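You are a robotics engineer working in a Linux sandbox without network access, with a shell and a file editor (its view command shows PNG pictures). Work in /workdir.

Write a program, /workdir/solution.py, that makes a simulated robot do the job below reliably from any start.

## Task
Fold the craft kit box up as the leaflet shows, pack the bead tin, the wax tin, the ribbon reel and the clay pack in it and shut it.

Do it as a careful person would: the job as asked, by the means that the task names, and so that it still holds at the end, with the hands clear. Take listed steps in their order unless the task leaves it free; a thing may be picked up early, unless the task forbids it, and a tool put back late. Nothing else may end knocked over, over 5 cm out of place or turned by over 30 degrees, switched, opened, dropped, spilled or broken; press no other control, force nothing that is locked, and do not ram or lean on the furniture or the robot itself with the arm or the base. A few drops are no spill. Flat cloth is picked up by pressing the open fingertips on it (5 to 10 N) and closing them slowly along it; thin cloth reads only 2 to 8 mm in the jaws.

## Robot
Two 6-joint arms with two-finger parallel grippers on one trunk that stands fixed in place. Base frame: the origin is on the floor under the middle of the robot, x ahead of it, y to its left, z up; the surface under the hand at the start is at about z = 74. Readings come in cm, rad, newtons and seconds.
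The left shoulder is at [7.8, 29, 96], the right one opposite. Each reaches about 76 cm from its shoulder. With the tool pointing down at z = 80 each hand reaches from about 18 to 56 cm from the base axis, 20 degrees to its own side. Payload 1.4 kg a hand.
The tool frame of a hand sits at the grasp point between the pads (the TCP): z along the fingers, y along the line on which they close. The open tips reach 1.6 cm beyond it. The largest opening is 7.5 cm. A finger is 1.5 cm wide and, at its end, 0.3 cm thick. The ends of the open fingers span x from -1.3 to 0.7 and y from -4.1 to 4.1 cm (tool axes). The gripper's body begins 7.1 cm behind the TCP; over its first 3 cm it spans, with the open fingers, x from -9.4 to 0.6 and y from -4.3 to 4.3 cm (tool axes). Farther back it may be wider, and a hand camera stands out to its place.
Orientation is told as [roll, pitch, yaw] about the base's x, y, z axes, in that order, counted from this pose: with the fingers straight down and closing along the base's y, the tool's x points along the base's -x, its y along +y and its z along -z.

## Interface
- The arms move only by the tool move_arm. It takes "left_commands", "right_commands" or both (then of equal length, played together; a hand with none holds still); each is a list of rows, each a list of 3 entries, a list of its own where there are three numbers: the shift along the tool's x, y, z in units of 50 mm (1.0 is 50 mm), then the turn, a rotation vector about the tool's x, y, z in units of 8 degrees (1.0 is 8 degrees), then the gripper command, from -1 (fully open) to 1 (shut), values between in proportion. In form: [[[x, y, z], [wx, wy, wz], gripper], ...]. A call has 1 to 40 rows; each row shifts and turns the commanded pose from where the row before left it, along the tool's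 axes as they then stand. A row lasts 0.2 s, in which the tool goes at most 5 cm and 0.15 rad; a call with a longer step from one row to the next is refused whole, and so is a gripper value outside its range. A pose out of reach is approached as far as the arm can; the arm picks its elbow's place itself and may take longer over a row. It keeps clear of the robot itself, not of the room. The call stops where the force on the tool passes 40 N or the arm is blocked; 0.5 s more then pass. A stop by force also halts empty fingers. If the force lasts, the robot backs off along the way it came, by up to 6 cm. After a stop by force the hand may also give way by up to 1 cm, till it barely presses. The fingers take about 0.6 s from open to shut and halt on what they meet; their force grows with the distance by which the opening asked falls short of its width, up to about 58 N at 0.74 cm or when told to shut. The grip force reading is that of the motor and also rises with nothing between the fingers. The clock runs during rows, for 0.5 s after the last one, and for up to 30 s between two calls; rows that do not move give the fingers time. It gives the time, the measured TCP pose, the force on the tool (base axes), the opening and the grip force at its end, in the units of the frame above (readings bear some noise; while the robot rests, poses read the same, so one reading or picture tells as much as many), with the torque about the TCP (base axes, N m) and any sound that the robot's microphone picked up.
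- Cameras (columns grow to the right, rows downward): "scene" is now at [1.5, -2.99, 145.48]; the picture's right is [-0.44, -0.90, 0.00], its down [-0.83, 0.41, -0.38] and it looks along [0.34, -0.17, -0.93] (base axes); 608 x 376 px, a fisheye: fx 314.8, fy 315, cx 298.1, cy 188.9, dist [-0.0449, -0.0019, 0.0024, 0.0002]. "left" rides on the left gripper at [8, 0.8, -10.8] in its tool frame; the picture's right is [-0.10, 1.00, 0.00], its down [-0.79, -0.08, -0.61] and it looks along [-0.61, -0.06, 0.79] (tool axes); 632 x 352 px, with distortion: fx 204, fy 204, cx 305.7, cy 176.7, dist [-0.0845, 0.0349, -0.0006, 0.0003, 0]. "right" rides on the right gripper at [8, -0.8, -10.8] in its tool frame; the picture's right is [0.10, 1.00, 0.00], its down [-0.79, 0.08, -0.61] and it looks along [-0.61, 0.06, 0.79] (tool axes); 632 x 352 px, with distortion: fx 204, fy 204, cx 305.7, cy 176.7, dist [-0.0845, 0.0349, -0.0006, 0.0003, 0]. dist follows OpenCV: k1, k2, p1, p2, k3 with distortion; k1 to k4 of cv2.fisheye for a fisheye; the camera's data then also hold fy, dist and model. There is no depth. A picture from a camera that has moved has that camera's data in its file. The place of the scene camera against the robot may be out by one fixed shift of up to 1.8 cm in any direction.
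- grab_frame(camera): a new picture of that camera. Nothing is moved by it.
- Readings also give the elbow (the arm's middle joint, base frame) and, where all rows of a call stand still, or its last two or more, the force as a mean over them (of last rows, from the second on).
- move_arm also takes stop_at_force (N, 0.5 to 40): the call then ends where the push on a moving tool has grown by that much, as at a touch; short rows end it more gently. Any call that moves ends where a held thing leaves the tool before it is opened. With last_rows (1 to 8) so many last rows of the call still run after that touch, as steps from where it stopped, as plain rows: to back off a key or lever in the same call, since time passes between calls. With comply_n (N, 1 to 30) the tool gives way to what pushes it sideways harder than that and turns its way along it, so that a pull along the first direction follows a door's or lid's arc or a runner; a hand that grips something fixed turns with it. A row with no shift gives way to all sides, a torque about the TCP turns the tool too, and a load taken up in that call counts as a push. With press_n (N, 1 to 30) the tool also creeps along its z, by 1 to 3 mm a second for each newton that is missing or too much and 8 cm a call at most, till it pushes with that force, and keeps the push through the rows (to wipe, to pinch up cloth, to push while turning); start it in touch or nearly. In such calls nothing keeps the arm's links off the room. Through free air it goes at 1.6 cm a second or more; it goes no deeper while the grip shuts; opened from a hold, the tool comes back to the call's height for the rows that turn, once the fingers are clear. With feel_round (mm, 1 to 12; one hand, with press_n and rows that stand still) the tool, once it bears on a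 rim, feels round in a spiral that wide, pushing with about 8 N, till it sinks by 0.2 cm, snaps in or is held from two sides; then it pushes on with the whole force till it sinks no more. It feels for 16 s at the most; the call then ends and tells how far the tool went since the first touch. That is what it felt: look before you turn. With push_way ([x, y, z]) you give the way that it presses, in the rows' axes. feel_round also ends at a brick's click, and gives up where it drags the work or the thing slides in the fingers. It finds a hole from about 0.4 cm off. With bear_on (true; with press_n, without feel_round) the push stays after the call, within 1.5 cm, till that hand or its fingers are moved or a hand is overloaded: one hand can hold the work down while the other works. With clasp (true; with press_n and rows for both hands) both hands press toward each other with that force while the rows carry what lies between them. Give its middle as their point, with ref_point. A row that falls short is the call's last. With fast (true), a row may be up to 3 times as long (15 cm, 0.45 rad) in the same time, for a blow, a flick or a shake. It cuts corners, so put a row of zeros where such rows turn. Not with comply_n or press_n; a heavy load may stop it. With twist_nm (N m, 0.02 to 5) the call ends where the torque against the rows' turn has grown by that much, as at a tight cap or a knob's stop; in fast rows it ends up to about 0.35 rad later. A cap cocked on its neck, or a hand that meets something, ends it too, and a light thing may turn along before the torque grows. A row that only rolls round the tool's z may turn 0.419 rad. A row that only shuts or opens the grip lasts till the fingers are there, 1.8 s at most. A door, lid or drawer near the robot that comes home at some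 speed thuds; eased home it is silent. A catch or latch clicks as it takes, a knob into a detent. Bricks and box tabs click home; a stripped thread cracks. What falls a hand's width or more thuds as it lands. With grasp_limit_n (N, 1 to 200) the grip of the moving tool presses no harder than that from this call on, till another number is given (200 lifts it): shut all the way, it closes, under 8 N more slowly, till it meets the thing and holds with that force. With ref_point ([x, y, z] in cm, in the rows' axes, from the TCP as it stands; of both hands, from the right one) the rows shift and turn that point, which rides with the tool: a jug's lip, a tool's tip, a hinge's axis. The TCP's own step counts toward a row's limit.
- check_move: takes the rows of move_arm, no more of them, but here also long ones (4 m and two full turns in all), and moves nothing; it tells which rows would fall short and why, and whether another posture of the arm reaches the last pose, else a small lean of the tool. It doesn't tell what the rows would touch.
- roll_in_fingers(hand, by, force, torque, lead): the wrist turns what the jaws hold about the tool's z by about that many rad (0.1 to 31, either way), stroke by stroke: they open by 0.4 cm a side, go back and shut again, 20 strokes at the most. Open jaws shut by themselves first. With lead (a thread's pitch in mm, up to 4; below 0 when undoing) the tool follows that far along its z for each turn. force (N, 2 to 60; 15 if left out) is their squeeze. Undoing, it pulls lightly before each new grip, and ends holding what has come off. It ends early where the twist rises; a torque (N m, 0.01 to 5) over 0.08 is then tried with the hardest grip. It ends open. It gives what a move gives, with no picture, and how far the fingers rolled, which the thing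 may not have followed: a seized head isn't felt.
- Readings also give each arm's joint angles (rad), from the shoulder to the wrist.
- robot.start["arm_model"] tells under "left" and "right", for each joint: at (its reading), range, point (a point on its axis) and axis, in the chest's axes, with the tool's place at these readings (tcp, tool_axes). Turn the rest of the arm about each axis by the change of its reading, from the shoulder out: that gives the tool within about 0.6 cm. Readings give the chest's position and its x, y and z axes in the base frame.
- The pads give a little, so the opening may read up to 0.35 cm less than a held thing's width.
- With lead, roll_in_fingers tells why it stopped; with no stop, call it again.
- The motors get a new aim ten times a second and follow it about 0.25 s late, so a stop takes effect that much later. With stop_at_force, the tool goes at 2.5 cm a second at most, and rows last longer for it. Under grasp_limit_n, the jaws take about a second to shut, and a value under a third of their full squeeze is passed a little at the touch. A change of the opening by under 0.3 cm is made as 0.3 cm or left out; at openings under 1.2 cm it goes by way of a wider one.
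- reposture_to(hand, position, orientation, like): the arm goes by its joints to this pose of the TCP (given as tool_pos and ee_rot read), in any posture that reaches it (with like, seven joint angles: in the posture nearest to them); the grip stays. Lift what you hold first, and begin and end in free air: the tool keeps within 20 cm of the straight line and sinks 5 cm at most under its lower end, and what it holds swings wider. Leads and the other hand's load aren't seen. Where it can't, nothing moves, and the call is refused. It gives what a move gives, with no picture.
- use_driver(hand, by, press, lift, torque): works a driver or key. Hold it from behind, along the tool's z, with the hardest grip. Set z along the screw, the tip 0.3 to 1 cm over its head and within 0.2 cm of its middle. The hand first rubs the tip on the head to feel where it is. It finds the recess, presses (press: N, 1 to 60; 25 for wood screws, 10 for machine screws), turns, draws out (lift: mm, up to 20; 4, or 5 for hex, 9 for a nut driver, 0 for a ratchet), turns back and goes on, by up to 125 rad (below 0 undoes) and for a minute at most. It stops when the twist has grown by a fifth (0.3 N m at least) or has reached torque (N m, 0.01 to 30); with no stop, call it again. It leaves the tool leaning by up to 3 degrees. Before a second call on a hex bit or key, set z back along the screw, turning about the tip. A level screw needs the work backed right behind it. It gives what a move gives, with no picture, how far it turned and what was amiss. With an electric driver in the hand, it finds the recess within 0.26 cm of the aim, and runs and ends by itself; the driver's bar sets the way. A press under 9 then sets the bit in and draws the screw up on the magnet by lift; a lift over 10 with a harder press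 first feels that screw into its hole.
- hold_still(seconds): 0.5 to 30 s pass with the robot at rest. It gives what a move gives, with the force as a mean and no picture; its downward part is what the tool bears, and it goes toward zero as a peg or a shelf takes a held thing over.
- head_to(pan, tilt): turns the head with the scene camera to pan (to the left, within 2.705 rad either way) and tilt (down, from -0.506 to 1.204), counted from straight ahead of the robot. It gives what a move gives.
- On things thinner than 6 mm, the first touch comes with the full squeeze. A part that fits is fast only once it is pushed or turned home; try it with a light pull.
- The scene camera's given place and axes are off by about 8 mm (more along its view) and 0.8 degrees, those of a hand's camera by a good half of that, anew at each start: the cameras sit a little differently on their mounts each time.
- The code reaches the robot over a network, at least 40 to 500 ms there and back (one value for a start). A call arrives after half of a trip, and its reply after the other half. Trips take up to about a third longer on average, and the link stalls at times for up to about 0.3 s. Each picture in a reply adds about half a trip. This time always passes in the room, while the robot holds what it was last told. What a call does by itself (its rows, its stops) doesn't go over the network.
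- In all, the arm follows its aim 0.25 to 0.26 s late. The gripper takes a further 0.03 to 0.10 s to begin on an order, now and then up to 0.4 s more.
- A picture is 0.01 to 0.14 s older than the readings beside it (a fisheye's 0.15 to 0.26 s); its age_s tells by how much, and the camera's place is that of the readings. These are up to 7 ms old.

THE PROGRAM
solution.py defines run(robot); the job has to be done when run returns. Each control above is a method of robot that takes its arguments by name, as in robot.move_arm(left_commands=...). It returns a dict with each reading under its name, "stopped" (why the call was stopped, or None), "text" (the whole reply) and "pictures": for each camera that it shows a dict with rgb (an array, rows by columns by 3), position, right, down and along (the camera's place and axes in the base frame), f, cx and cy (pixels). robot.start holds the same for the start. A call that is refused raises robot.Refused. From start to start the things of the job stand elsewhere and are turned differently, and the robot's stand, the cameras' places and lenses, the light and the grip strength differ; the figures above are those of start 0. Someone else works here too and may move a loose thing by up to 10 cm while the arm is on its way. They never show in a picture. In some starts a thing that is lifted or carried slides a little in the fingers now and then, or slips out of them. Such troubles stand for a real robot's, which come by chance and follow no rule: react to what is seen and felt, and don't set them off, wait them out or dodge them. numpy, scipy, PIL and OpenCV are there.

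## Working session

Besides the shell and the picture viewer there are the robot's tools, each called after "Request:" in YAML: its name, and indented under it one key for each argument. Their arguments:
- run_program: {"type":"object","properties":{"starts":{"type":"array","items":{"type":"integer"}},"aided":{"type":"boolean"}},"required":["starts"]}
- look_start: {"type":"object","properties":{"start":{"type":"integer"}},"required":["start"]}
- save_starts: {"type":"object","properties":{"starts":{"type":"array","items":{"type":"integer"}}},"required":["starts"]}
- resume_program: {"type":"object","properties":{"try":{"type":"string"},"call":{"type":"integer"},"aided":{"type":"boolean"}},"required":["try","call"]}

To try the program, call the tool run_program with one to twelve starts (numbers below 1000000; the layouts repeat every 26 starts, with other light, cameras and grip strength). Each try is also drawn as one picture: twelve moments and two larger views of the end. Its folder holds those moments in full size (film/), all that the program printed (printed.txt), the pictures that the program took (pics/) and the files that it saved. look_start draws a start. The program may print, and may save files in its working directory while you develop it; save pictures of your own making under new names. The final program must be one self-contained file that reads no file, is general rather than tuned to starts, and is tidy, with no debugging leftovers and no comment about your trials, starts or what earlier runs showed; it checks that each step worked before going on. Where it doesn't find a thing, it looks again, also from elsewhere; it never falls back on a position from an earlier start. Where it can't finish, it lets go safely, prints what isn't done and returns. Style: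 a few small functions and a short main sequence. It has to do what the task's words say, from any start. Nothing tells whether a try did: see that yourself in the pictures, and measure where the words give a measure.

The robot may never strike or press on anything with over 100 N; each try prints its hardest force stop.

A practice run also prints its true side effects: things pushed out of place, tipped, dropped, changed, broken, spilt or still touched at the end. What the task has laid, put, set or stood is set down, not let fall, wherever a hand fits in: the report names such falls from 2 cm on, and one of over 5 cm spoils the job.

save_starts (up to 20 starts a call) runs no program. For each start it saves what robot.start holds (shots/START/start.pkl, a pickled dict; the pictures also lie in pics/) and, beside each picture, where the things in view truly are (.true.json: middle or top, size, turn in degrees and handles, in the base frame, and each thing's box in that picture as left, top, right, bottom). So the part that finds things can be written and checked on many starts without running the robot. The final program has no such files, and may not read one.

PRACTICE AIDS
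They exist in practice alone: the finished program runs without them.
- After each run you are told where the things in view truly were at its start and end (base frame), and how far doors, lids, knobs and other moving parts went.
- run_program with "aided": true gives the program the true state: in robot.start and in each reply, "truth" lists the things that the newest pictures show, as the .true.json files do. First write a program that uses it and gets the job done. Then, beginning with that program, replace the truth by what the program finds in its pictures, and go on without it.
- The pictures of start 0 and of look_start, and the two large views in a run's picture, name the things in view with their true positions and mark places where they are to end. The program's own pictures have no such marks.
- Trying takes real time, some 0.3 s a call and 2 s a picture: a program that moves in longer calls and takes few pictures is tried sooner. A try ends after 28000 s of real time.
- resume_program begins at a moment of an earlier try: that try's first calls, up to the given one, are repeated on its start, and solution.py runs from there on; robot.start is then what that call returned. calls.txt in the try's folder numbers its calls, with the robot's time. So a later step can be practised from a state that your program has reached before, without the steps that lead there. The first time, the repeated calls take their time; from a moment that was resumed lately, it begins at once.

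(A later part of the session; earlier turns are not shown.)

View /workdir/tmp/grid0.png

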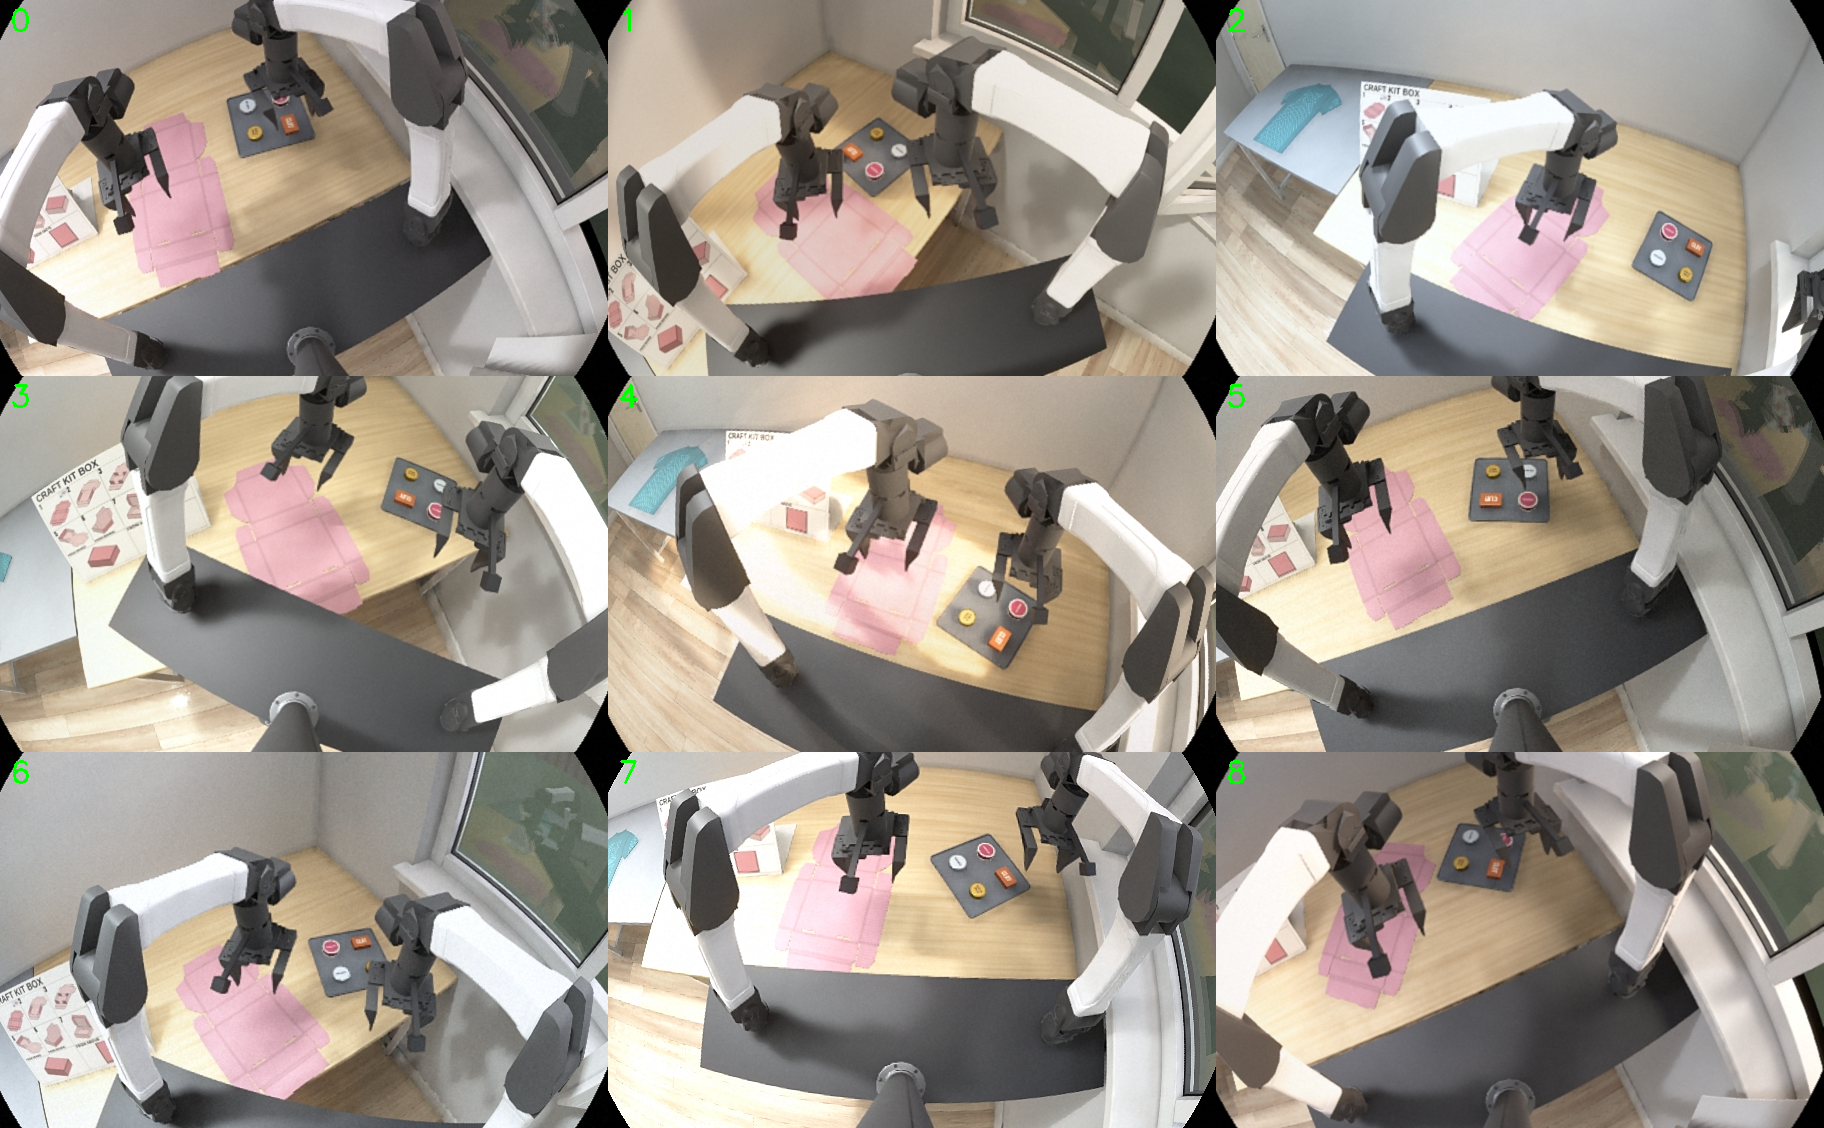

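View /workdir/tmp/grid1.png

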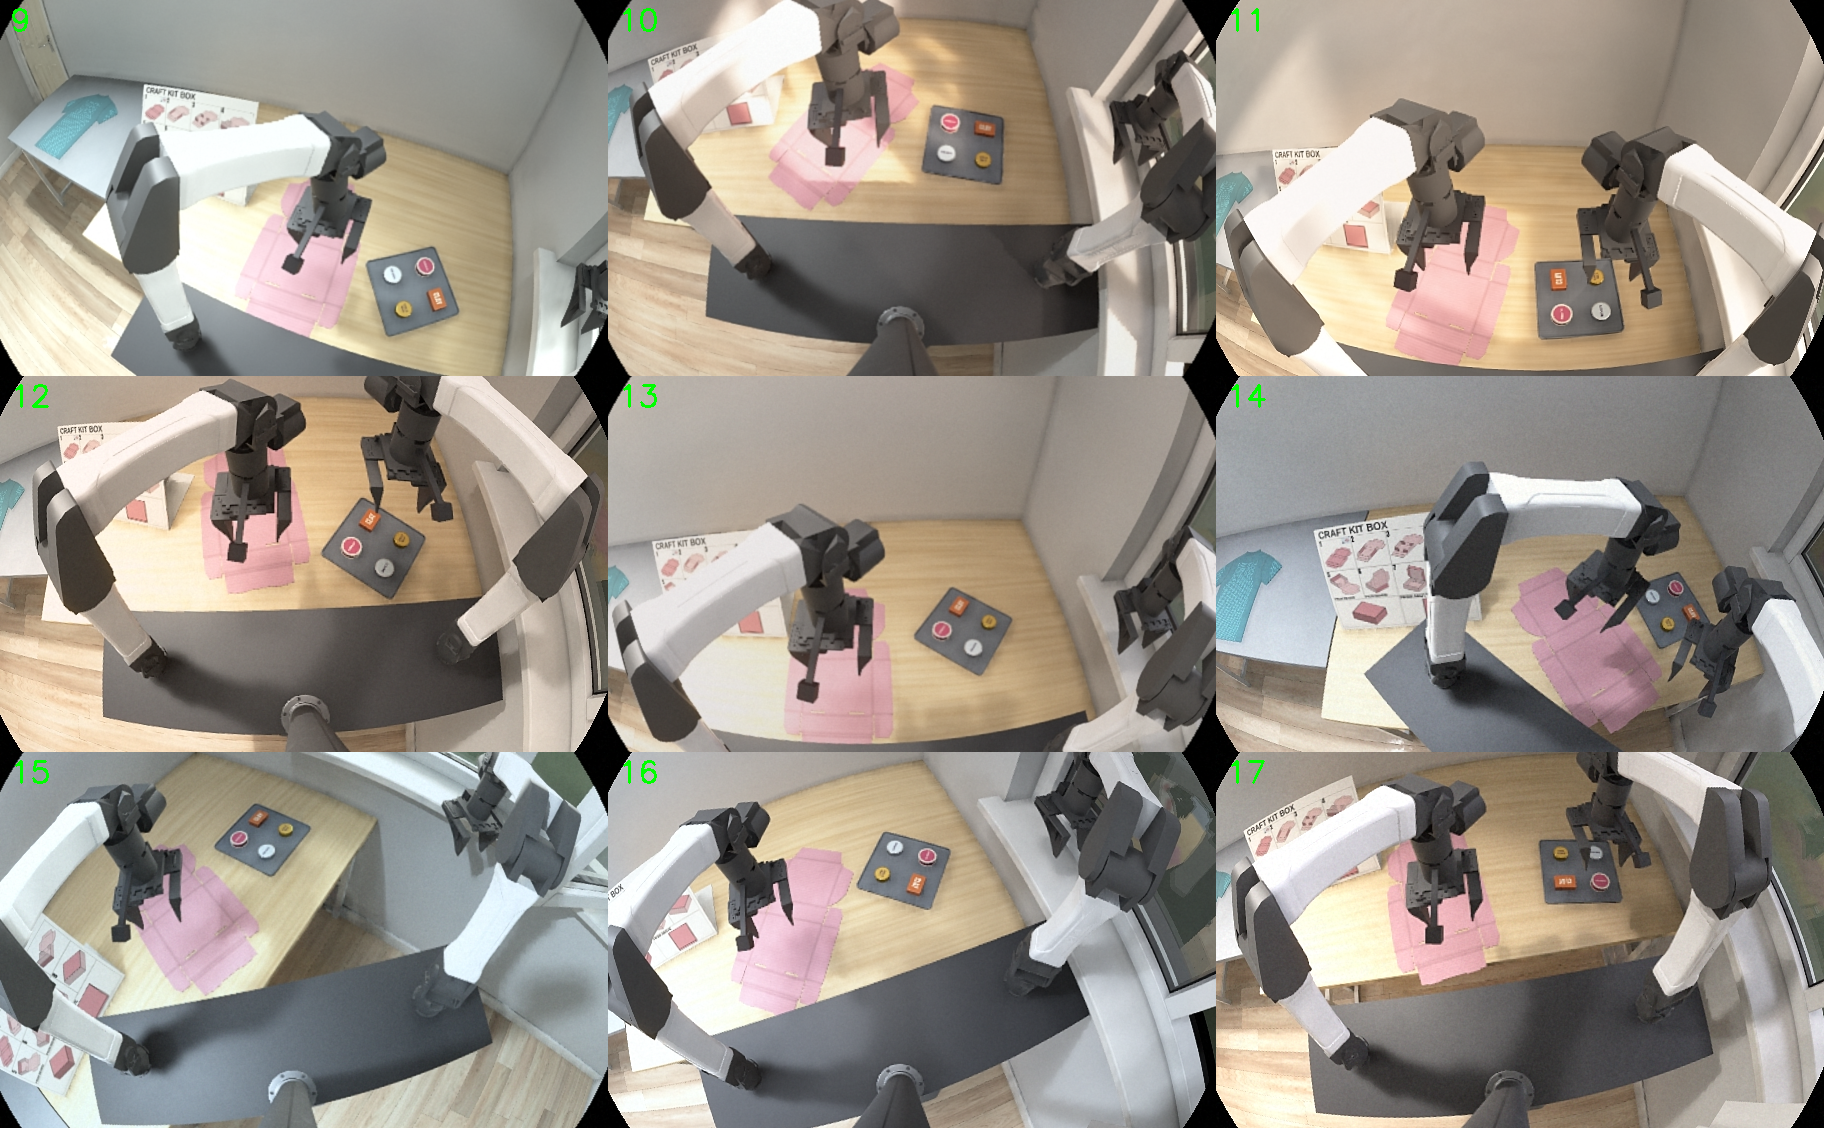

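View /workdir/tmp/grid2.png

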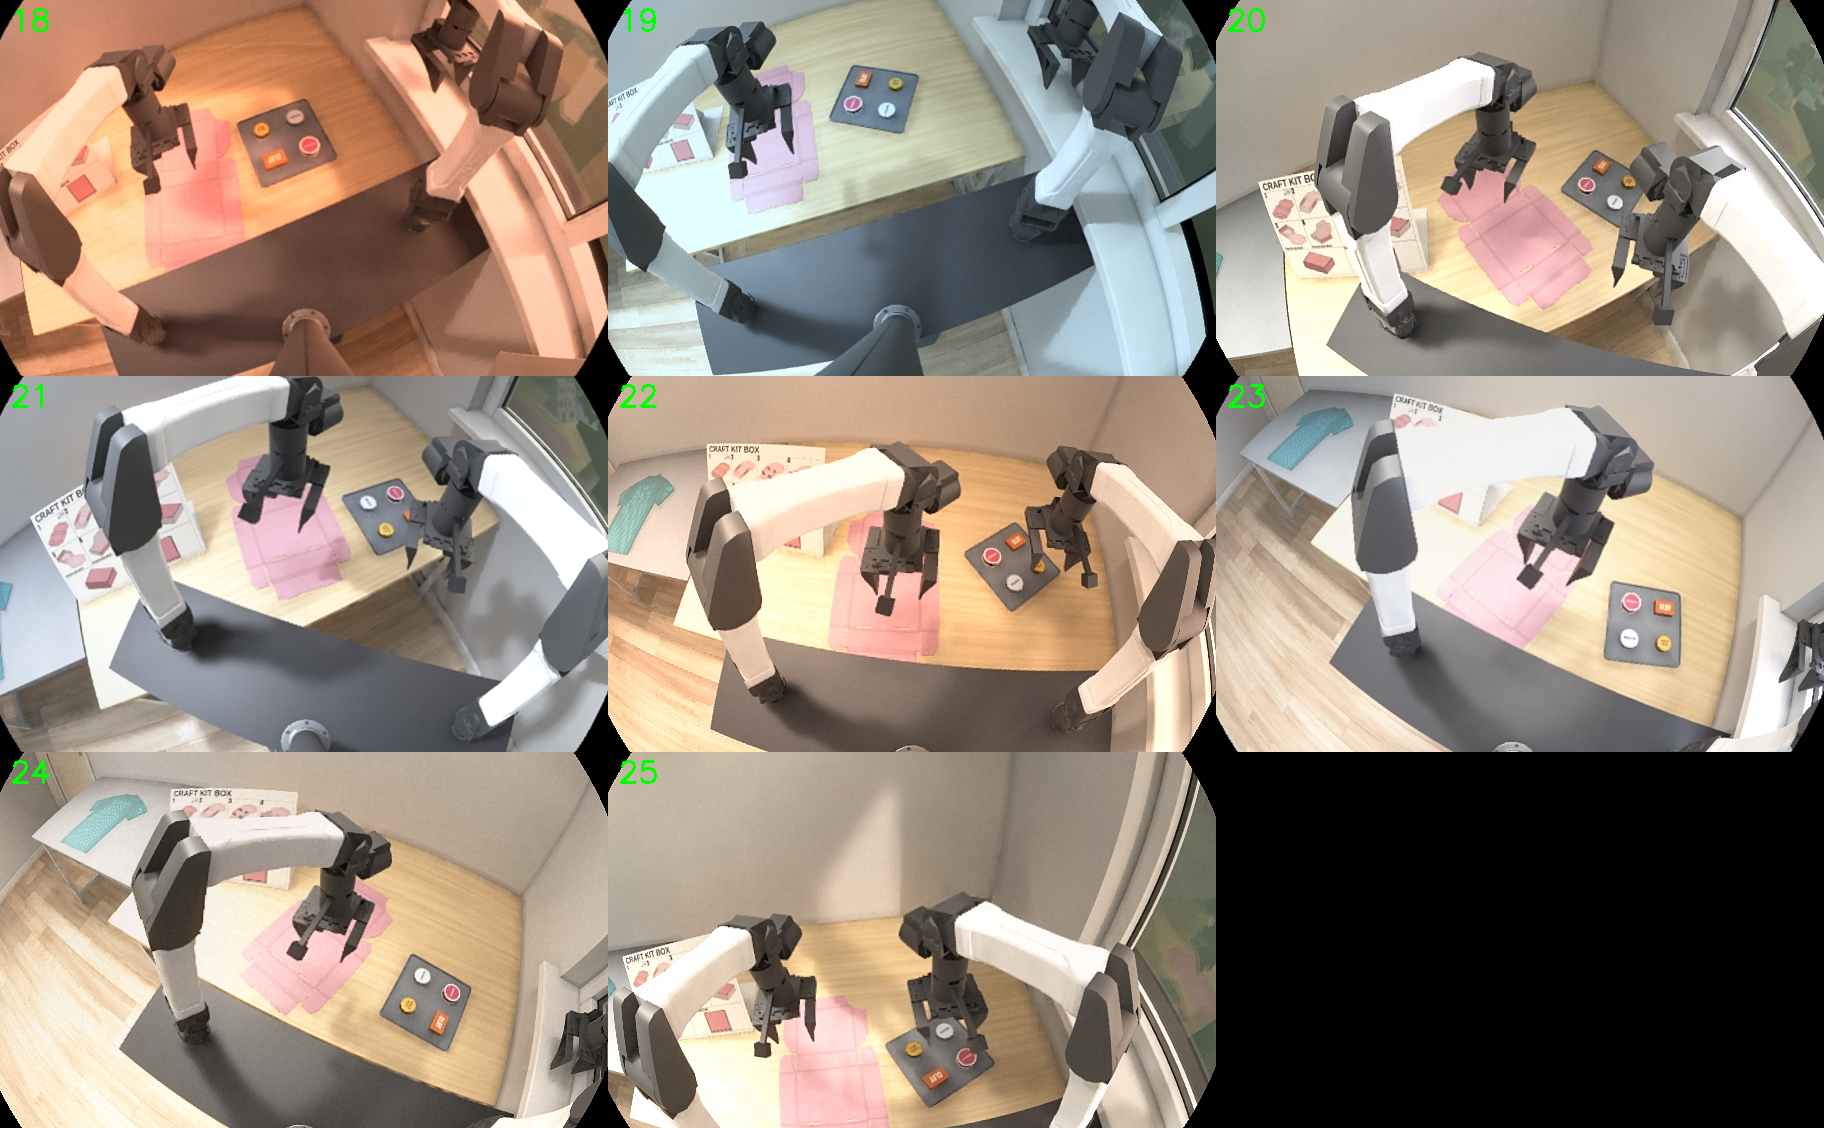

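```bash
mkdir -p /workdir/dev; cd /workdir/dev; cat > base0.py <<'EOF'
import numpy as np, cv2, pickle, time
from scipy.spatial.transform import Rotation as Rot
np.set_printoptions(precision=2, suppress=True, linewidth=200)
R0 = np.diag([-1., 1., -1.])
def rot_of(rpy): return Rot.from_euler('xyz', rpy).as_matrix() @ R0
def rpy_of(R): return Rot.from_matrix(R @ R0).as_euler('xyz')
def pose(r, h): return np.array(r[h + '_tool_pos'], float), rot_of(r[h + '_ee_rot'])
def rows_between(p0, Ra, p1, Rb, g, step=3.0, turn=0.12, n=None):
    w = Rot.from_matrix(Ra.T @ Rb).as_rotvec()
    n = n or max(1, int(np.ceil(max(np.linalg.norm(p1 - p0) / step, np.linalg.norm(w) / turn))))
    rows = []; R = Ra
    for i in range(n):
        rows.append([list(map(float, R.T @ (p1 - p0) / n / 5.0)), list(map(float, w / n / np.radians(8))), float(g)])
        R = R @ Rot.from_rotvec(w / n).as_matrix()
    return rows
def show(r, h, tag=''):
    print(tag, 't', r['time_s'], h, r[h + '_tool_pos'], r[h + '_ee_rot'], 'F', r[h + '_ft_force'], 'w', r[h + '_gripper_width'], 'q', r[h + '_joint angles'], r['stopped'])
EOF
cat > e1.py <<'EOF'
def run(robot):
    r = robot.start
    print([a for a in dir(robot) if not a.startswith('_')])
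    p, R = pose(r, 'left')
    for i in range(3):
        r = robot.move_arm(left_commands=[[[0,0,0],[0,0,0],-1]]*2); show(r, 'left', 'zero')
    print(r['text']); print(r.keys()); print(r['pictures'].keys())
    def go(p1, rpy):
        nonlocal p, R
        R1 = rot_of(rpy); p1 = np.array(p1, float)
        r = robot.move_arm(left_commands=rows_between(p, R, p1, R1, -1)); p, R = p1, R1
        print('cmd', p1, rpy); show(r, 'left')
        return r
    r = robot.head_to(pan=0.7, tilt=0.9)
    print(r['text'])
    go([35, 0, 100], [0, 0, 0])
    robot.grab_frame(camera='scene')
    for pos, rpy in [([38, 42, 100], [0, 0, 0]), ([40, 52, 100], [0, -0.2, 0]), ([38, 52, 95], [0, 0, 0]), ([36, 42, 93], [0, 0, 0])]:
        go(pos, rpy)
        r = robot.grab_frame(camera='left')
    print(r['text']); print(r.keys())
EOF
cat base0.py e1.py > ../solution.py
```

```text
(no output)
```

Request:
run_program:
  starts: [0]
  aided: true

```text
start 0: the program ran to its end; ended at 18 s after 14 calls; force stops 0; side effects: none; picture: runs/003_start0/film.png
truly, at the start (base frame, cm): craft kit box middle [37.7, 16.8, 74.1], turned -98.0 degrees; bead tin middle [58.1, -12.1, 75.3], turned 171.0 degrees; craft kit box inside top [37.9, 16.8, 74.3], turned -98.0 degrees; wax tin middle [48.6, -10.6, 75.3], turned 171.0 degrees; ribbon reel middle [56.5, -21.6, 75.3], turned 171.0 degrees; clay pack middle [47.0, -20.1, 75.3], turned 171.0 degrees; craft kit box front wall middle [27.7, 18.3, 74.1], turned to -0.0 degrees (shut 90.0, open 0.0); craft kit box wall top middle [25.0, 18.6, 74.1], turned to -0.0 degrees (shut 90.0, open 0.0); craft kit box right front ear middle [26.0, 7.3, 74.1], turned to -0.0 degrees (shut 90.0, open 0.0); craft kit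 box inner wall middle [22.3, 19.0, 74.1], turned to -0.0 degrees (shut 90.0, open 0.0); craft kit box right side middle [36.2, 5.9, 74.1], turned to 0.0 degrees (shut 90.0, open 0.0); supplies tray middle [52.6, -16.1, 74.5], turned 171.0 degrees; craft kit box left front ear middle [29.1, 29.2, 74.1], turned to -0.0 degrees (shut 90.0, open 0.0); craft kit box left side middle [39.3, 27.8, 74.1], turned to 0.0 degrees (shut 90.0, open 0.0); craft kit box back wall middle [47.7, 15.4, 74.1], turned to -0.0 degrees (shut 90.0, open 0.0); craft kit box right back ear middle [46.1, 4.5, 74.1], turned to 0.0 degrees (shut 90.0, open 0.0)
truly, at the end (base frame, cm): craft kit box middle [37.7, 16.8, 74.1], turned -98.0 degrees; bead tin middle [58.1, -12.1, 75.3], turned 171.0 degrees; craft kit box inside top [37.9, 16.8, 74.3], turned -98.0 degrees; wax tin middle [48.6, -10.6, 75.3], turned 171.0 degrees; ribbon reel middle [56.5, -21.6, 75.3], turned 171.0 degrees; clay pack middle [47.0, -20.1, 75.3], turned 171.0 degrees; craft kit box left front ear middle [29.1, 29.2, 74.1], turned to -0.0 degrees (shut 90.0, open 0.0); box folding leaflet middle [52.2, 62.2, 87.3], turned -91.0 degrees; craft kit box left side middle [39.3, 27.8, 74.1], turned to 0.0 degrees (shut 90.0, open 0.0); supplies tray middle [52.6, -16.1, 74.5], turned 171.0 degrees; craft kit box left back ear middle [49.2, 26.4, 74.1], turned to 0.0 degrees (shut 90.0, open 0.0); craft kit box right side middle [36.2, 5.9, 74.1], turned to 0.0 degrees (shut 90.0, open 0.0); craft kit box right back ear middle [46.1, 4.5, 74.1], turned to 0.0 degrees (shut 90.0, open 0.0); craft kit box right front ear middle [26.0, 7.3, 74.1], turned to -0.0 degrees (shut 90.0, open 0.0); craft kit box front wall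 middle [27.7, 18.3, 74.1], turned to -0.0 degrees (shut 90.0, open 0.0); craft kit box wall top middle [25.0, 18.6, 74.1], turned to -0.0 degrees (shut 90.0, open 0.0)
truly, parts that move: craft kit box front wall turns from 90 (shut) to 0 (open) degrees: -0 at the start, -0 to -0 on the way, -0 at the end; craft kit box wall top turns from 90 (shut) to 0 (open) degrees: -0 at the start, -0 to -0 on the way, -0 at the end; craft kit box right front ear turns from 90 (shut) to 0 (open) degrees: -0 at the start, -0 to -0 on the way, -0 at the end; craft kit box inner wall turns from 90 (shut) to 0 (open) degrees: -0 at the start, -0 to -0 on the way, -0 at the end; craft kit box right side turns from 90 (shut) to 0 (open) degrees: 0 at the start, 0 to 0 on the way, 0 at the end; craft kit box left front ear turns from 90 (shut) to 0 (open) degrees: -0 at the start, -0 to -0 on the way, -0 at the end; craft kit box left side turns from 90 (shut) to 0 (open) degrees: 0 at the start, 0 to 0 on the way, 0 at the end; craft kit box back wall turns from 90 (shut) to 0 (open) degrees: -0 at the start, -0 to -0 on the way, -0 at the end
.02, 0.0, -0.01]
right_gripper_width: 7.5
right_grip_force: 0.1
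right_joint angles: [0.38, 0.377, 0.0, 1.491, 1.274, 1.559, 0.37]
right_elbow: [16.88, -25.61, 120.49]
left joints allow a turn about the tool's z of: [2.618, -1.571]
chest position: [0.01, -0.0, 96.0]
chest axes: [[1.0, 0.0, 0.0], [0.0, 1.0, 0.0], [0.0, 0.0, 1.0]]
head pan, tilt: [-0.456, 1.183]
dict_keys(['stopped', 'text', 'time_s', 'left_tool_pos', 'left_ee_rot', 'left_ft_force', 'left_mean force', 'left_moment', 'left_gripper_width', 'left_grip_force', 'left_joint angles', 'left_elbow', 'right_tool_pos', 'right_ee_rot', 'right_ft_force', 'right_mean force', 'right_moment', 'right_gripper_width', 'right_grip_force', 'right_joint angles', 'right_elbow', "left joints allow a turn about the tool's z of", 'chest position', 'chest axes', 'head pan, tilt', 'truth', 'pictures'])
dict_keys([])
time_s: 5.5
left_tool_pos: [30.09, 14.54, 98.26]
left_ee_rot: [0.003, -0.007, -0.011]
left_ft_force: [-0.5, 0.0, 0.1]
left_moment: [-0.01, 0.02, -0.01]
left_gripper_width: 7.5
left_grip_force: 0.1
left_joint angles: [0.501, 0.194, 0.0, 1.6, 1.342, 1.578, 0.492]
left_elbow: [12.21, 26.59, 121.9]
right_tool_pos: [35.78, -16.16, 95.12]
right_ee_rot: [0.01, 0.005, 0.01]
right_ft_force: [-0.3, 0.5, -0.2]
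right_moment: [0.0, 0.0, -0.02]
right_gripper_width: 7.5
right_grip_force: 0.1
right_joint angles: [0.38, 0.377, 0.0, 1.491, 1.274, 1.559, 0.37]
right_elbow: [16.88, -25.61, 120.49]
chest position: [0.01, -0.0, 96.0]
chest axes: [[1.0, 0.0, 0.0], [0.0, 1.0, 0.0], [0.0, 0.0, 1.0]]
head pan, tilt: [0.698, 0.901]
cmd [ 35.   0. 100.] [0, 0, 0]
 t 7.3 left [33.73, 4.31, 99.58] [-0.011, -0.019, -0.011] F [-1.3, 1.8, -0.5] w 7.5 q [0.677, 0.557, 0.0, 1.042, 1.52, 1.574, 0.667] None
cmd [ 38.  42. 100.] [0, 0, 0]
 t 11.5 left [36.48, 46.05, 99.4] [0.016, -0.017, 0.017] F [-2.1, -0.5, -1.5] w 7.5 q [-0.429, 0.426, 0.0, 1.248, 1.445, 1.58, -0.412] None
cmd [ 40.  52. 100.] [0, -0.2, 0]
 t 13.4 left [38.19, 55.88, 99.68] [0.011, -0.19, 0.014] F [-2.2, -1.5, -1.3] w 7.5 q [-0.656, 0.579, 0.0, 0.99, 1.412, 1.466, -0.634] None
cmd [38. 52. 95.] [0, 0, 0]
 t 15.1 left [36.58, 56.08, 94.86] [-0.011, -0.023, 0.007] F [-0.4, -0.4, -0.2] w 7.5 q [-0.649, 0.661, 0.0, 1.063, 1.405, 1.55, -0.642] None
cmd [36. 42. 93.] [0, 0, 0]
 t 17.0 left [34.58, 46.16, 91.97] [-0.026, 0.021, -0.017] F [1.4, 0.3, -0.4] w 7.5 q [-0.459, 0.412, 0.0, 1.571, 1.189, 1.557, -0.478] None
taken
dict_keys(['stopped', 'text', 'taken', 'truth', 'pictures'])
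```

```bash
cd /workdir/runs/003_start0; ls -R . | head -60; cat calls.txt; head -40 printed.txt
```

```text
.:
calls.txt
film
film.png
pics
printed.txt
solution.py

./film:
00_0s.png
01_0s.png
02_6s.png
03_6s.png
04_6s.png
05_8s.png
06_8s.png
07_13s.png
08_13s.png
09_13s.png
10_18s.png
11_18s.png

./pics:
000_left.json
000_left.png
000_right.json
000_right.png
000_scene.json
000_scene.png
007_scene.json
007_scene.png
009_left.json
009_left.png
012_left.json
012_left.png
014_left.json
014_left.png
016_left.json
016_left.png
1 1.1 s move_arm
2 2.2 s move_arm
3 3.5 s move_arm
4 5.5 s head_to
5 7.3 s move_arm
6 7.6 s grab_frame
7 11.5 s move_arm
8 11.8 s grab_frame
9 13.4 s move_arm
10 13.7 s grab_frame
11 15.1 s move_arm
12 15.3 s grab_frame
13 17.0 s move_arm
14 17.3 s grab_frame
['Refused', 'start']
zero t 1.1 left [30.09, 14.54, 98.26] [0.003, -0.007, -0.011] F [-0.9, 1.2, 0.5] w 7.5 q [0.501, 0.194, 0.0, 1.6, 1.342, 1.578, 0.492] None
zero t 2.2 left [30.09, 14.54, 98.26] [0.003, -0.007, -0.011] F [-0.7, -0.8, -0.1] w 7.5 q [0.501, 0.194, 0.0, 1.6, 1.342, 1.578, 0.492] None
zero t 3.5 left [30.09, 14.54, 98.26] [0.003, -0.007, -0.011] F [-0.1, 1.3, 0.3] w 7.5 q [0.501, 0.194, 0.0, 1.6, 1.342, 1.578, 0.492] None
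time_s: 3.5
left_tool_pos: [30.09, 14.54, 98.26]
left_ee_rot: [0.003, -0.007, -0.011]
left_ft_force: [-0.1, 1.3, 0.3]
left_mean force: [-0.14, -0.03, -0.25]
left_moment: [0.0, 0.0, -0.01]
left_gripper_width: 7.5
left_grip_force: 0.0
left_joint angles: [0.501, 0.194, 0.0, 1.6, 1.342, 1.578, 0.492]
left_elbow: [12.21, 26.59, 121.9]
right_tool_pos: [35.78, -16.16, 95.12]
right_ee_rot: [0.01, 0.005, 0.01]
right_ft_force: [-0.1, 0.3, -0.4]
right_mean force: [0.17, -0.07, 0.26]
right_moment: [0.02, 0.0, -0.01]
right_gripper_width: 7.5
right_grip_force: 0.1
right_joint angles: [0.38, 0.377, 0.0, 1.491, 1.274, 1.559, 0.37]
right_elbow: [16.88, -25.61, 120.49]
left joints allow a turn about the tool's z of: [2.618, -1.571]
chest position: [0.01, -0.0, 96.0]
chest axes: [[1.0, 0.0, 0.0], [0.0, 1.0, 0.0], [0.0, 0.0, 1.0]]
head pan, tilt: [-0.456, 1.183]
dict_keys(['stopped', 'text', 'time_s', 'left_tool_pos', 'left_ee_rot', 'left_ft_force', 'left_mean force', 'left_moment', 'left_gripper_width', 'left_grip_force', 'left_joint angles', 'left_elbow', 'right_tool_pos', 'right_ee_rot', 'right_ft_force', 'right_mean force', 'right_moment', 'right_gripper_width', 'right_grip_force', 'right_joint angles', 'right_elbow', "left joints allow a turn about the tool's z of", 'chest position', 'chest axes', 'head pan, tilt', 'truth', 'pictures'])
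dict_keys([])
time_s: 5.5
left_tool_pos: [30.09, 14.54, 98.26]
left_ee_rot: [0.003, -0.007, -0.011]
left_ft_force: [-0.5, 0.0, 0.1]
left_moment: [-0.01, 0.02, -0.01]
left_gripper_width: 7.5
left_grip_force: 0.1
left_joint angles: [0.501, 0.194, 0.0, 1.6, 1.342, 1.578, 0.492]
left_elbow: [12.21, 26.59, 121.9]
right_tool_pos: [35.78, -16.16, 95.12]
right_ee_rot: [0.01, 0.005, 0.01]
```

View /workdir/runs/003_start0/film.png

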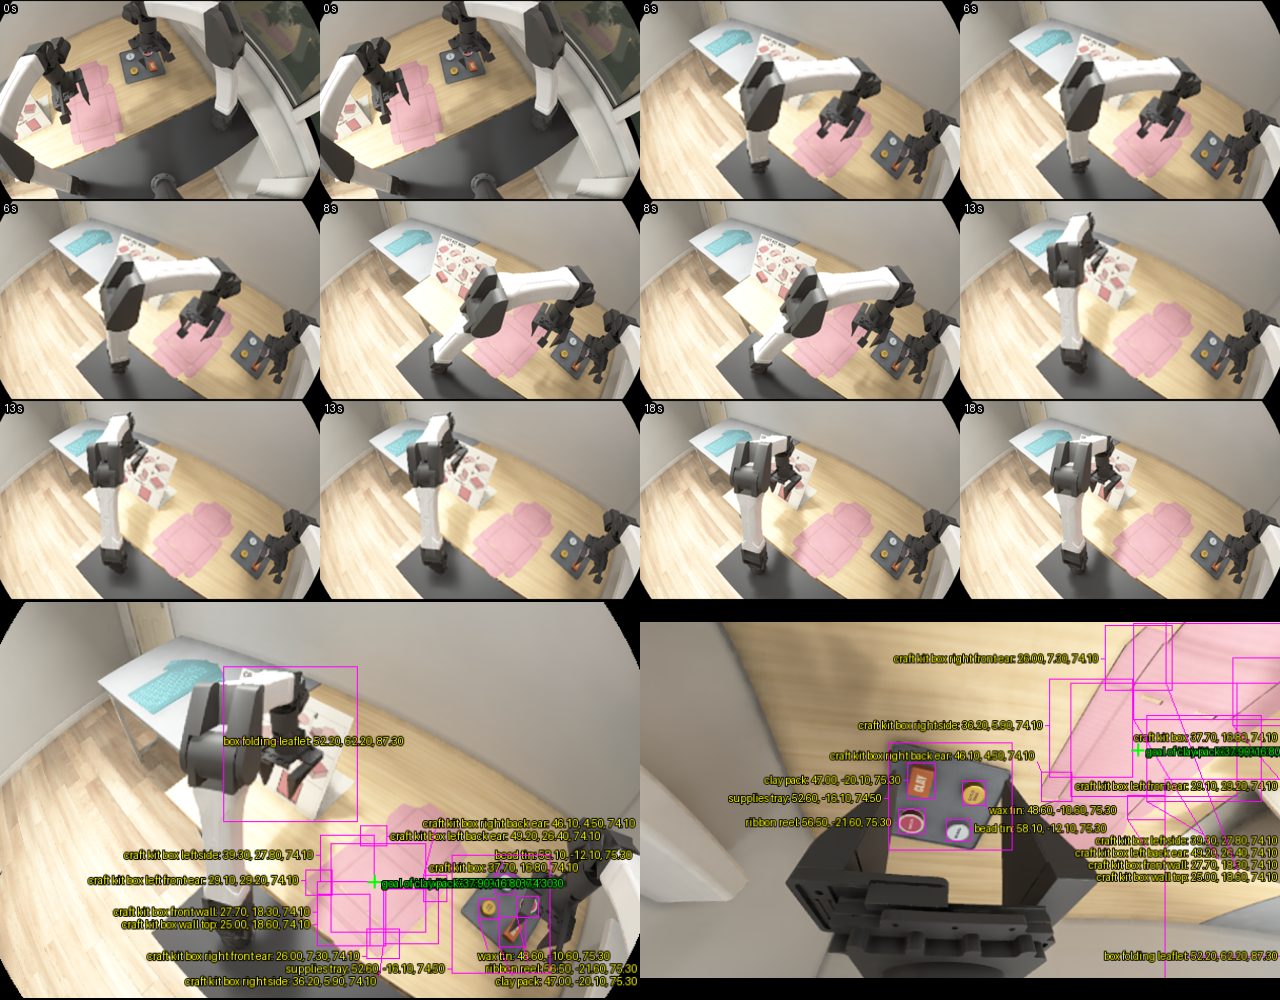

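```bash
cd /workdir; python3 -c "
import cv2, numpy as np
ims=[cv2.rotate(cv2.imread(f'runs/003_start0/pics/{n}_left.png'),cv2.ROTATE_180) for n in ['009','012','014','016']]
g=np.vstack([np.hstack(ims[:2]),np.hstack(ims[2:])])
cv2.imwrite('tmp/a.png',cv2.resize(g,None,fx=1.5,fy=1.5,interpolation=cv2.INTER_CUBIC))
"
```

```text
(no output)
```

View /workdir/tmp/a.png

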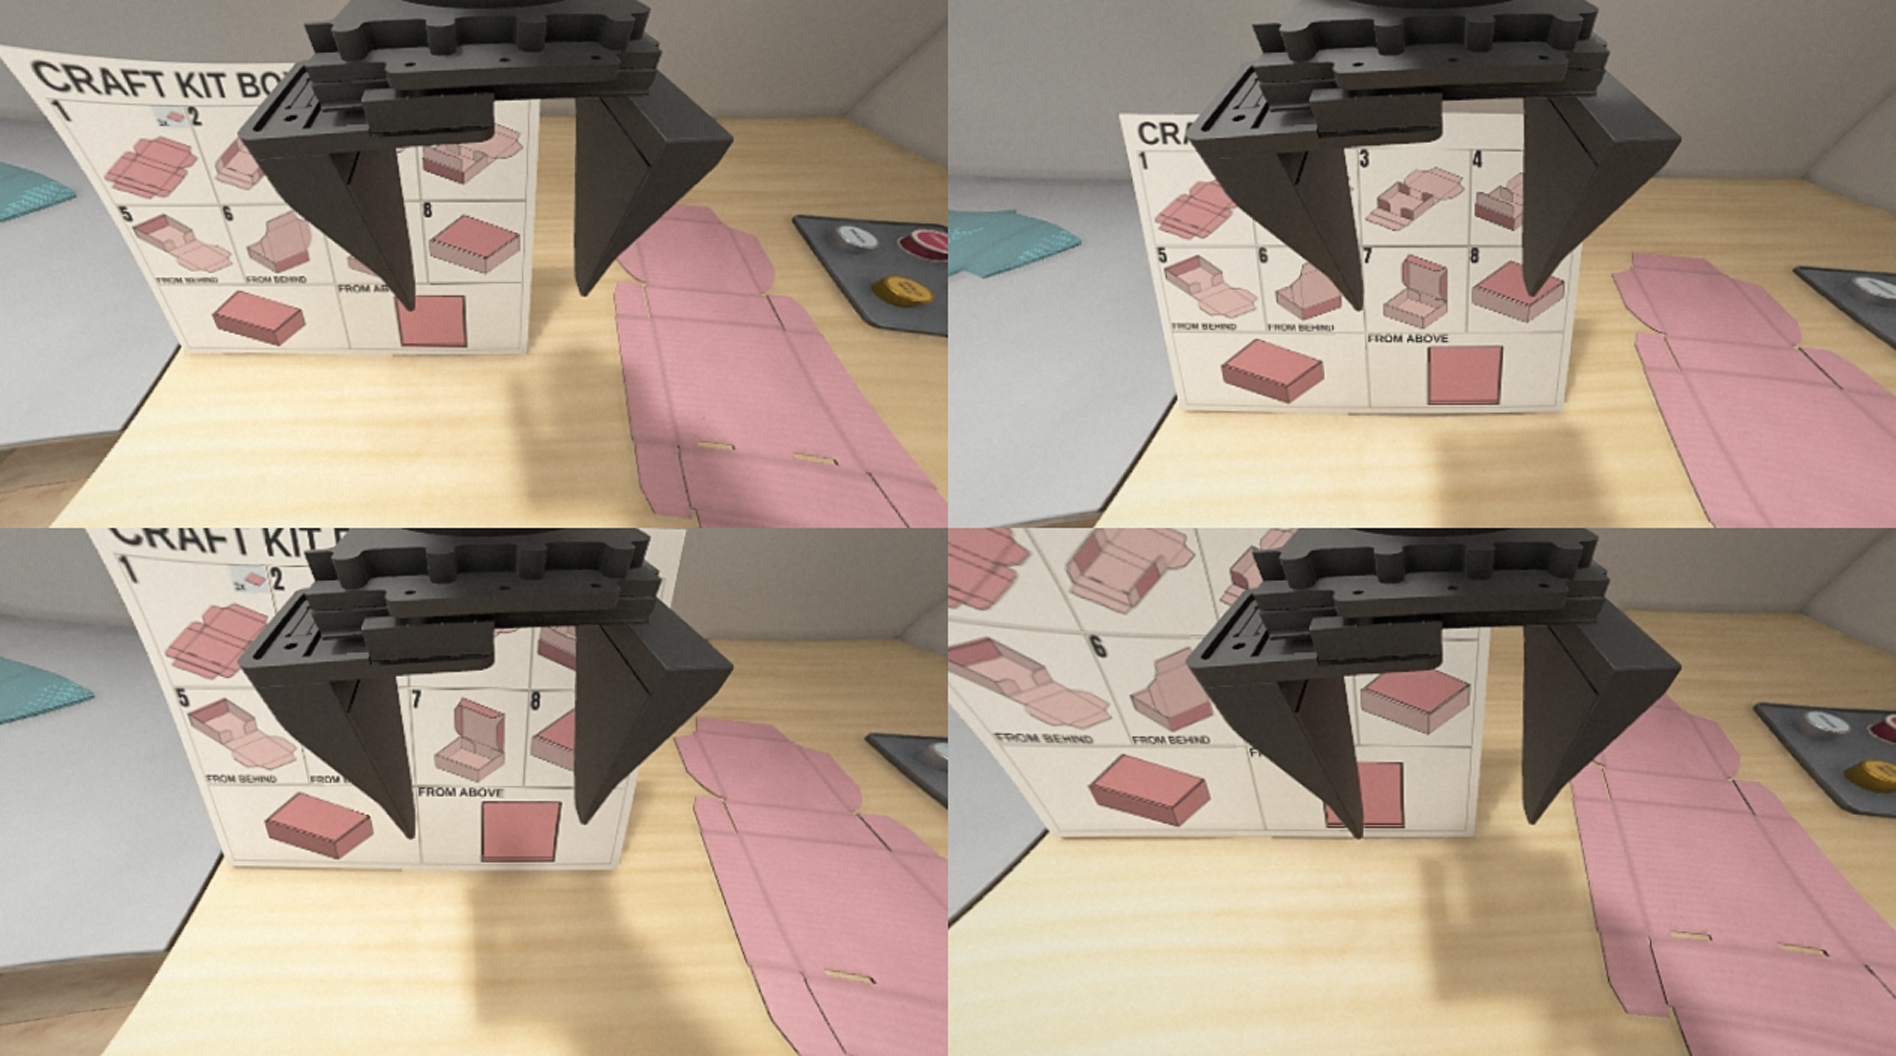

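```bash
cd /workdir/dev; cat > e2.py <<'EOF'
def run(robot):
    r = robot.start
    def go(h, p1, rpy, g=-1, fix=1):
        nonlocal r
        R1 = rot_of(rpy); p1 = np.array(p1, float)
        for i in range(fix):
            p, R = pose(r, h)
            r = robot.move_arm(**{h+'_commands': rows_between(p, R, p1, R1, g)})
        print('cmd', p1, rpy); show(r, h)
        return r
    go('right', [30, -35, 100], [0, 0, 0])
    go('left', [30, 30, 104], [0, 0, 0])
    go('left', [35, 50, 102], [0, -0.4, 0])
    for y in [49, 58, 67, 75]:
        go('left', [46, y, 95], [0, -0.5, 0])
        robot.grab_frame(camera='left')
    for y in [75, 67, 58, 49]:
        go('left', [42, y, 88], [0, -0.5, 0])
        robot.grab_frame(camera='left')
    go('left', [35, 45, 102], [0, 0, 0])
    robot.head_to(pan=0.2, tilt=1.0)
    robot.grab_frame(camera='scene')
    for pos, rpy in [([35, 17, 90], [0, 0, -0.14]), ([45, 16, 90], [0, 0, -0.14]), ([58, 14, 90], [0, -0.2, -0.14]), ([62, 13, 86], [0, -0.2, -0.14]), ([35, 17, 80], [0, 0, -0.14]), ([30, 17, 80], [0, 0, -0.14])]:
        go('left', pos, rpy)
        x = robot.grab_frame(camera='left')
        print(x['truth'])
EOF
cat base0.py e2.py > ../solution.py
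```

```text
(no output)
```

Request:
run_program:
  starts: [0]
  aided: true

```text
start 0: the program ran to its end; ended at 38 s after 34 calls; force stops 0; side effects: none; picture: runs/004_start0/film.png
truly, at the start (base frame, cm): craft kit box middle [37.7, 16.8, 74.1], turned -98.0 degrees; bead tin middle [58.1, -12.1, 75.3], turned 171.0 degrees; craft kit box inside top [37.9, 16.8, 74.3], turned -98.0 degrees; wax tin middle [48.6, -10.6, 75.3], turned 171.0 degrees; ribbon reel middle [56.5, -21.6, 75.3], turned 171.0 degrees; clay pack middle [47.0, -20.1, 75.3], turned 171.0 degrees; craft kit box front wall middle [27.7, 18.3, 74.1], turned to -0.0 degrees (shut 90.0, open 0.0); craft kit box wall top middle [25.0, 18.6, 74.1], turned to -0.0 degrees (shut 90.0, open 0.0); craft kit box right front ear middle [26.0, 7.3, 74.1], turned to -0.0 degrees (shut 90.0, open 0.0); craft kit box inner wall middle [22.3, 19.0, 74.1], turned to -0.0 degrees (shut 90.0, open 0.0); craft kit box right side middle [36.2, 5.9, 74.1], turned to 0.0 degrees (shut 90.0, open 0.0); supplies tray middle [52.6, -16.1, 74.5], turned 171.0 degrees; craft kit box left front ear middle [29.1, 29.2, 74.1], turned to -0.0 degrees (shut 90.0, open 0.0); craft kit box left side middle [39.3, 27.8, 74.1], turned to 0.0 degrees (shut 90.0, open 0.0); craft kit box back wall middle [47.7, 15.4, 74.1], turned to -0.0 degrees (shut 90.0, open 0.0); craft kit box right back ear middle [46.1, 4.5, 74.1], turned to 0.0 degrees (shut 90.0, open 0.0)
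truly, at the end (base frame, cm): craft kit box middle [37.7, 16.8, 74.1], turned -98.0 degrees; bead tin middle [58.1, -12.1, 75.3], turned 171.0 degrees; craft kit box inside top [37.9, 16.8, 74.3], turned -98.0 degrees; wax tin middle [48.6, -10.6, 75.3], turned 171.0 degrees; ribbon reel middle [56.5, -21.6, 75.3], turned 171.0 degrees; clay pack middle [47.0, -20.1, 75.3], turned 171.0 degrees; craft kit box front wall middle [27.7, 18.3, 74.1], turned to -0.0 degrees (shut 90.0, open 0.0); craft kit box wall top middle [25.0, 18.6, 74.1], turned to -0.0 degrees (shut 90.0, open 0.0); craft kit box inner wall middle [22.3, 19.0, 74.1], turned to -0.0 degrees (shut 90.0, open 0.0); craft kit box right front ear middle [26.0, 7.3, 74.1], turned to -0.0 degrees (shut 90.0, open 0.0); craft kit box left front ear middle [29.1, 29.2, 74.1], turned to -0.0 degrees (shut 90.0, open 0.0); craft kit box right side middle [36.2, 5.9, 74.1], turned to 0.0 degrees (shut 90.0, open 0.0); craft kit box left side middle [39.3, 27.8, 74.1], turned to 0.0 degrees (shut 90.0, open 0.0); craft kit box back wall middle [47.7, 15.4, 74.1], turned to -0.0 degrees (shut 90.0, open 0.0); craft kit box right back ear middle [46.1, 4.5, 74.1], turned to 0.0 degrees (shut 90.0, open 0.0); craft kit box left back ear middle [49.2, 26.4, 74.1], turned to 0.0 degrees (shut 90.0, open 0.0)
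truly, parts that move: craft kit box front wall turns from 90 (shut) to 0 (open) degrees: -0 at the start, -0 to -0 on the way, -0 at the end; craft kit box wall top turns from 90 (shut) to 0 (open) degrees: -0 at the start, -0 to -0 on the way, -0 at the end; craft kit box right front ear turns from 90 (shut) to 0 (open) degrees: -0 at the start, -0 to -0 on the way, -0 at the end; craft kit box inner wall turns from 90 (shut) to 0 (open) degrees: -0 at the start, -0 to -0 on the way, -0 at the end; craft kit box right side turns from 90 (shut) to 0 (open) degrees: 0 at the start, 0 to 0 on the way, 0 at the end; craft kit box left front ear turns from 90 (shut) to 0 (open) degrees: -0 at the start, -0 to -0 on the way, -0 at the end; craft kit box left side turns from 90 (shut) to 0 (open) degrees: 0 at the start, 0 to 0 on the way, 0 at the end; craft kit box back wall turns from 90 (shut) to 0 (open) degrees: -0 at the start, -0 to -0 on the way, -0 at the end
_top_z': [74.4, 76.2]}, {'name': 'craft kit box inside', 'top': [37.9, 16.8, 74.3], 'size': [14.6, 11.6], 'yaw': -98.0}, {'name': 'wax tin', 'centre': [48.6, -10.6, 75.3], 'size': [4.2, 4.2, 1.8], 'yaw': 171.0, 'tilt': 0, 'foot_top_z': [74.4, 76.2]}, {'name': 'ribbon reel', 'centre': [56.5, -21.6, 75.3], 'size': [5.0, 5.0, 1.8], 'yaw': 171.0, 'tilt': 0, 'foot_top_z': [74.4, 76.2]}, {'name': 'clay pack', 'centre': [47.0, -20.1, 75.3], 'size': [5.6, 3.8, 1.8], 'yaw': 171.0, 'tilt': 0, 'foot_top_z': [74.4, 76.2]}, {'name': 'craft kit box front wall', 'centre': [27.7, 18.3, 74.1], 'moves': 'turns', 'axis': [0.14, 0.99, 0.0], 'pivot': [30.1, 17.9, 74.1], 'now': -0.0, 'shut_open': [90.0, 0.0]}, {'name': 'craft kit box wall top', 'centre': [25.0, 18.6, 74.1], 'moves': 'turns', 'axis': [0.14, 0.99, 0.0], 'pivot': [25.4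, 18.6, 74.1], 'now': -0.0, 'shut_open': [90.0, 0.0]}, {'name': 'craft kit box inner wall', 'centre': [22.3, 19.0, 74.1], 'handles': [[20.8, 19.2, 74.1]], 'moves': 'turns', 'axis': [0.14, 0.99, 0.0], 'pivot': [24.7, 18.7, 74.1], 'now': -0.0, 'shut_open': [90.0, 0.0]}, {'name': 'craft kit box right front ear', 'centre': [26.0, 7.3, 74.1], 'handles': [[23.8, 8.1, 74.1]], 'moves': 'turns', 'axis': [0.14, 0.99, 0.0], 'pivot': [28.9, 6.9, 74.1], 'now': -0.0, 'shut_open': [90.0, 0.0]}, {'name': 'craft kit box left front ear', 'centre': [29.1, 29.2, 74.1], 'handles': [[26.7, 28.6, 74.1]], 'moves': 'turns', 'axis': [0.14, 0.99, 0.0], 'pivot': [32.0, 28.9, 74.1], 'now': -0.0, 'shut_open': [90.0, 0.0]}, {'name': 'craft kit box right side', 'centre': [36.2, 5.9, 74.1], 'moves': 'turns', 'axis': [-0.99, 0.14, 0.0], 'pivot': [36.5, 8.3, 74.1], 'now': 0.0, 'shut_open': [90.0, 0.0]}, {'name': 'craft kit box left side', 'centre': [39.3, 27.8, 74.1], 'moves': 'turns', 'axis': [0.99, -0.14, 0.0], 'pivot': [38.9, 25.4, 74.1], 'now': 0.0, 'shut_open': [90.0, 0.0]}, {'name': 'craft kit box back wall', 'centre': [47.7, 15.4, 74.1], 'moves': 'turns', 'axis': [-0.14, -0.99, 0.0], 'pivot': [45.3, 15.8, 74.1], 'now': -0.0, 'shut_open': [90.0, 0.0]}, {'name': 'craft kit box right back ear', 'centre': [46.1, 4.5, 74.1], 'handles': [[48.2, 4.6, 74.1]], 'moves': 'turns', 'axis': [-0.14, -0.99, 0.0], 'pivot': [43.4, 4.8, 74.1], 'now': 0.0, 'shut_open': [90.0, 0.0]}, {'name': 'craft kit box left back ear', 'centre': [49.2, 26.4, 74.1], 'handles': [[51.1, 25.1, 74.1]], 'moves': 'turns', 'axis': [-0.14, -0.99, 0.0], 'pivot': [46.5, 26.8, 74.1], 'now': 0.0, 'shut_open': [90.0, 0.0]}]
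```

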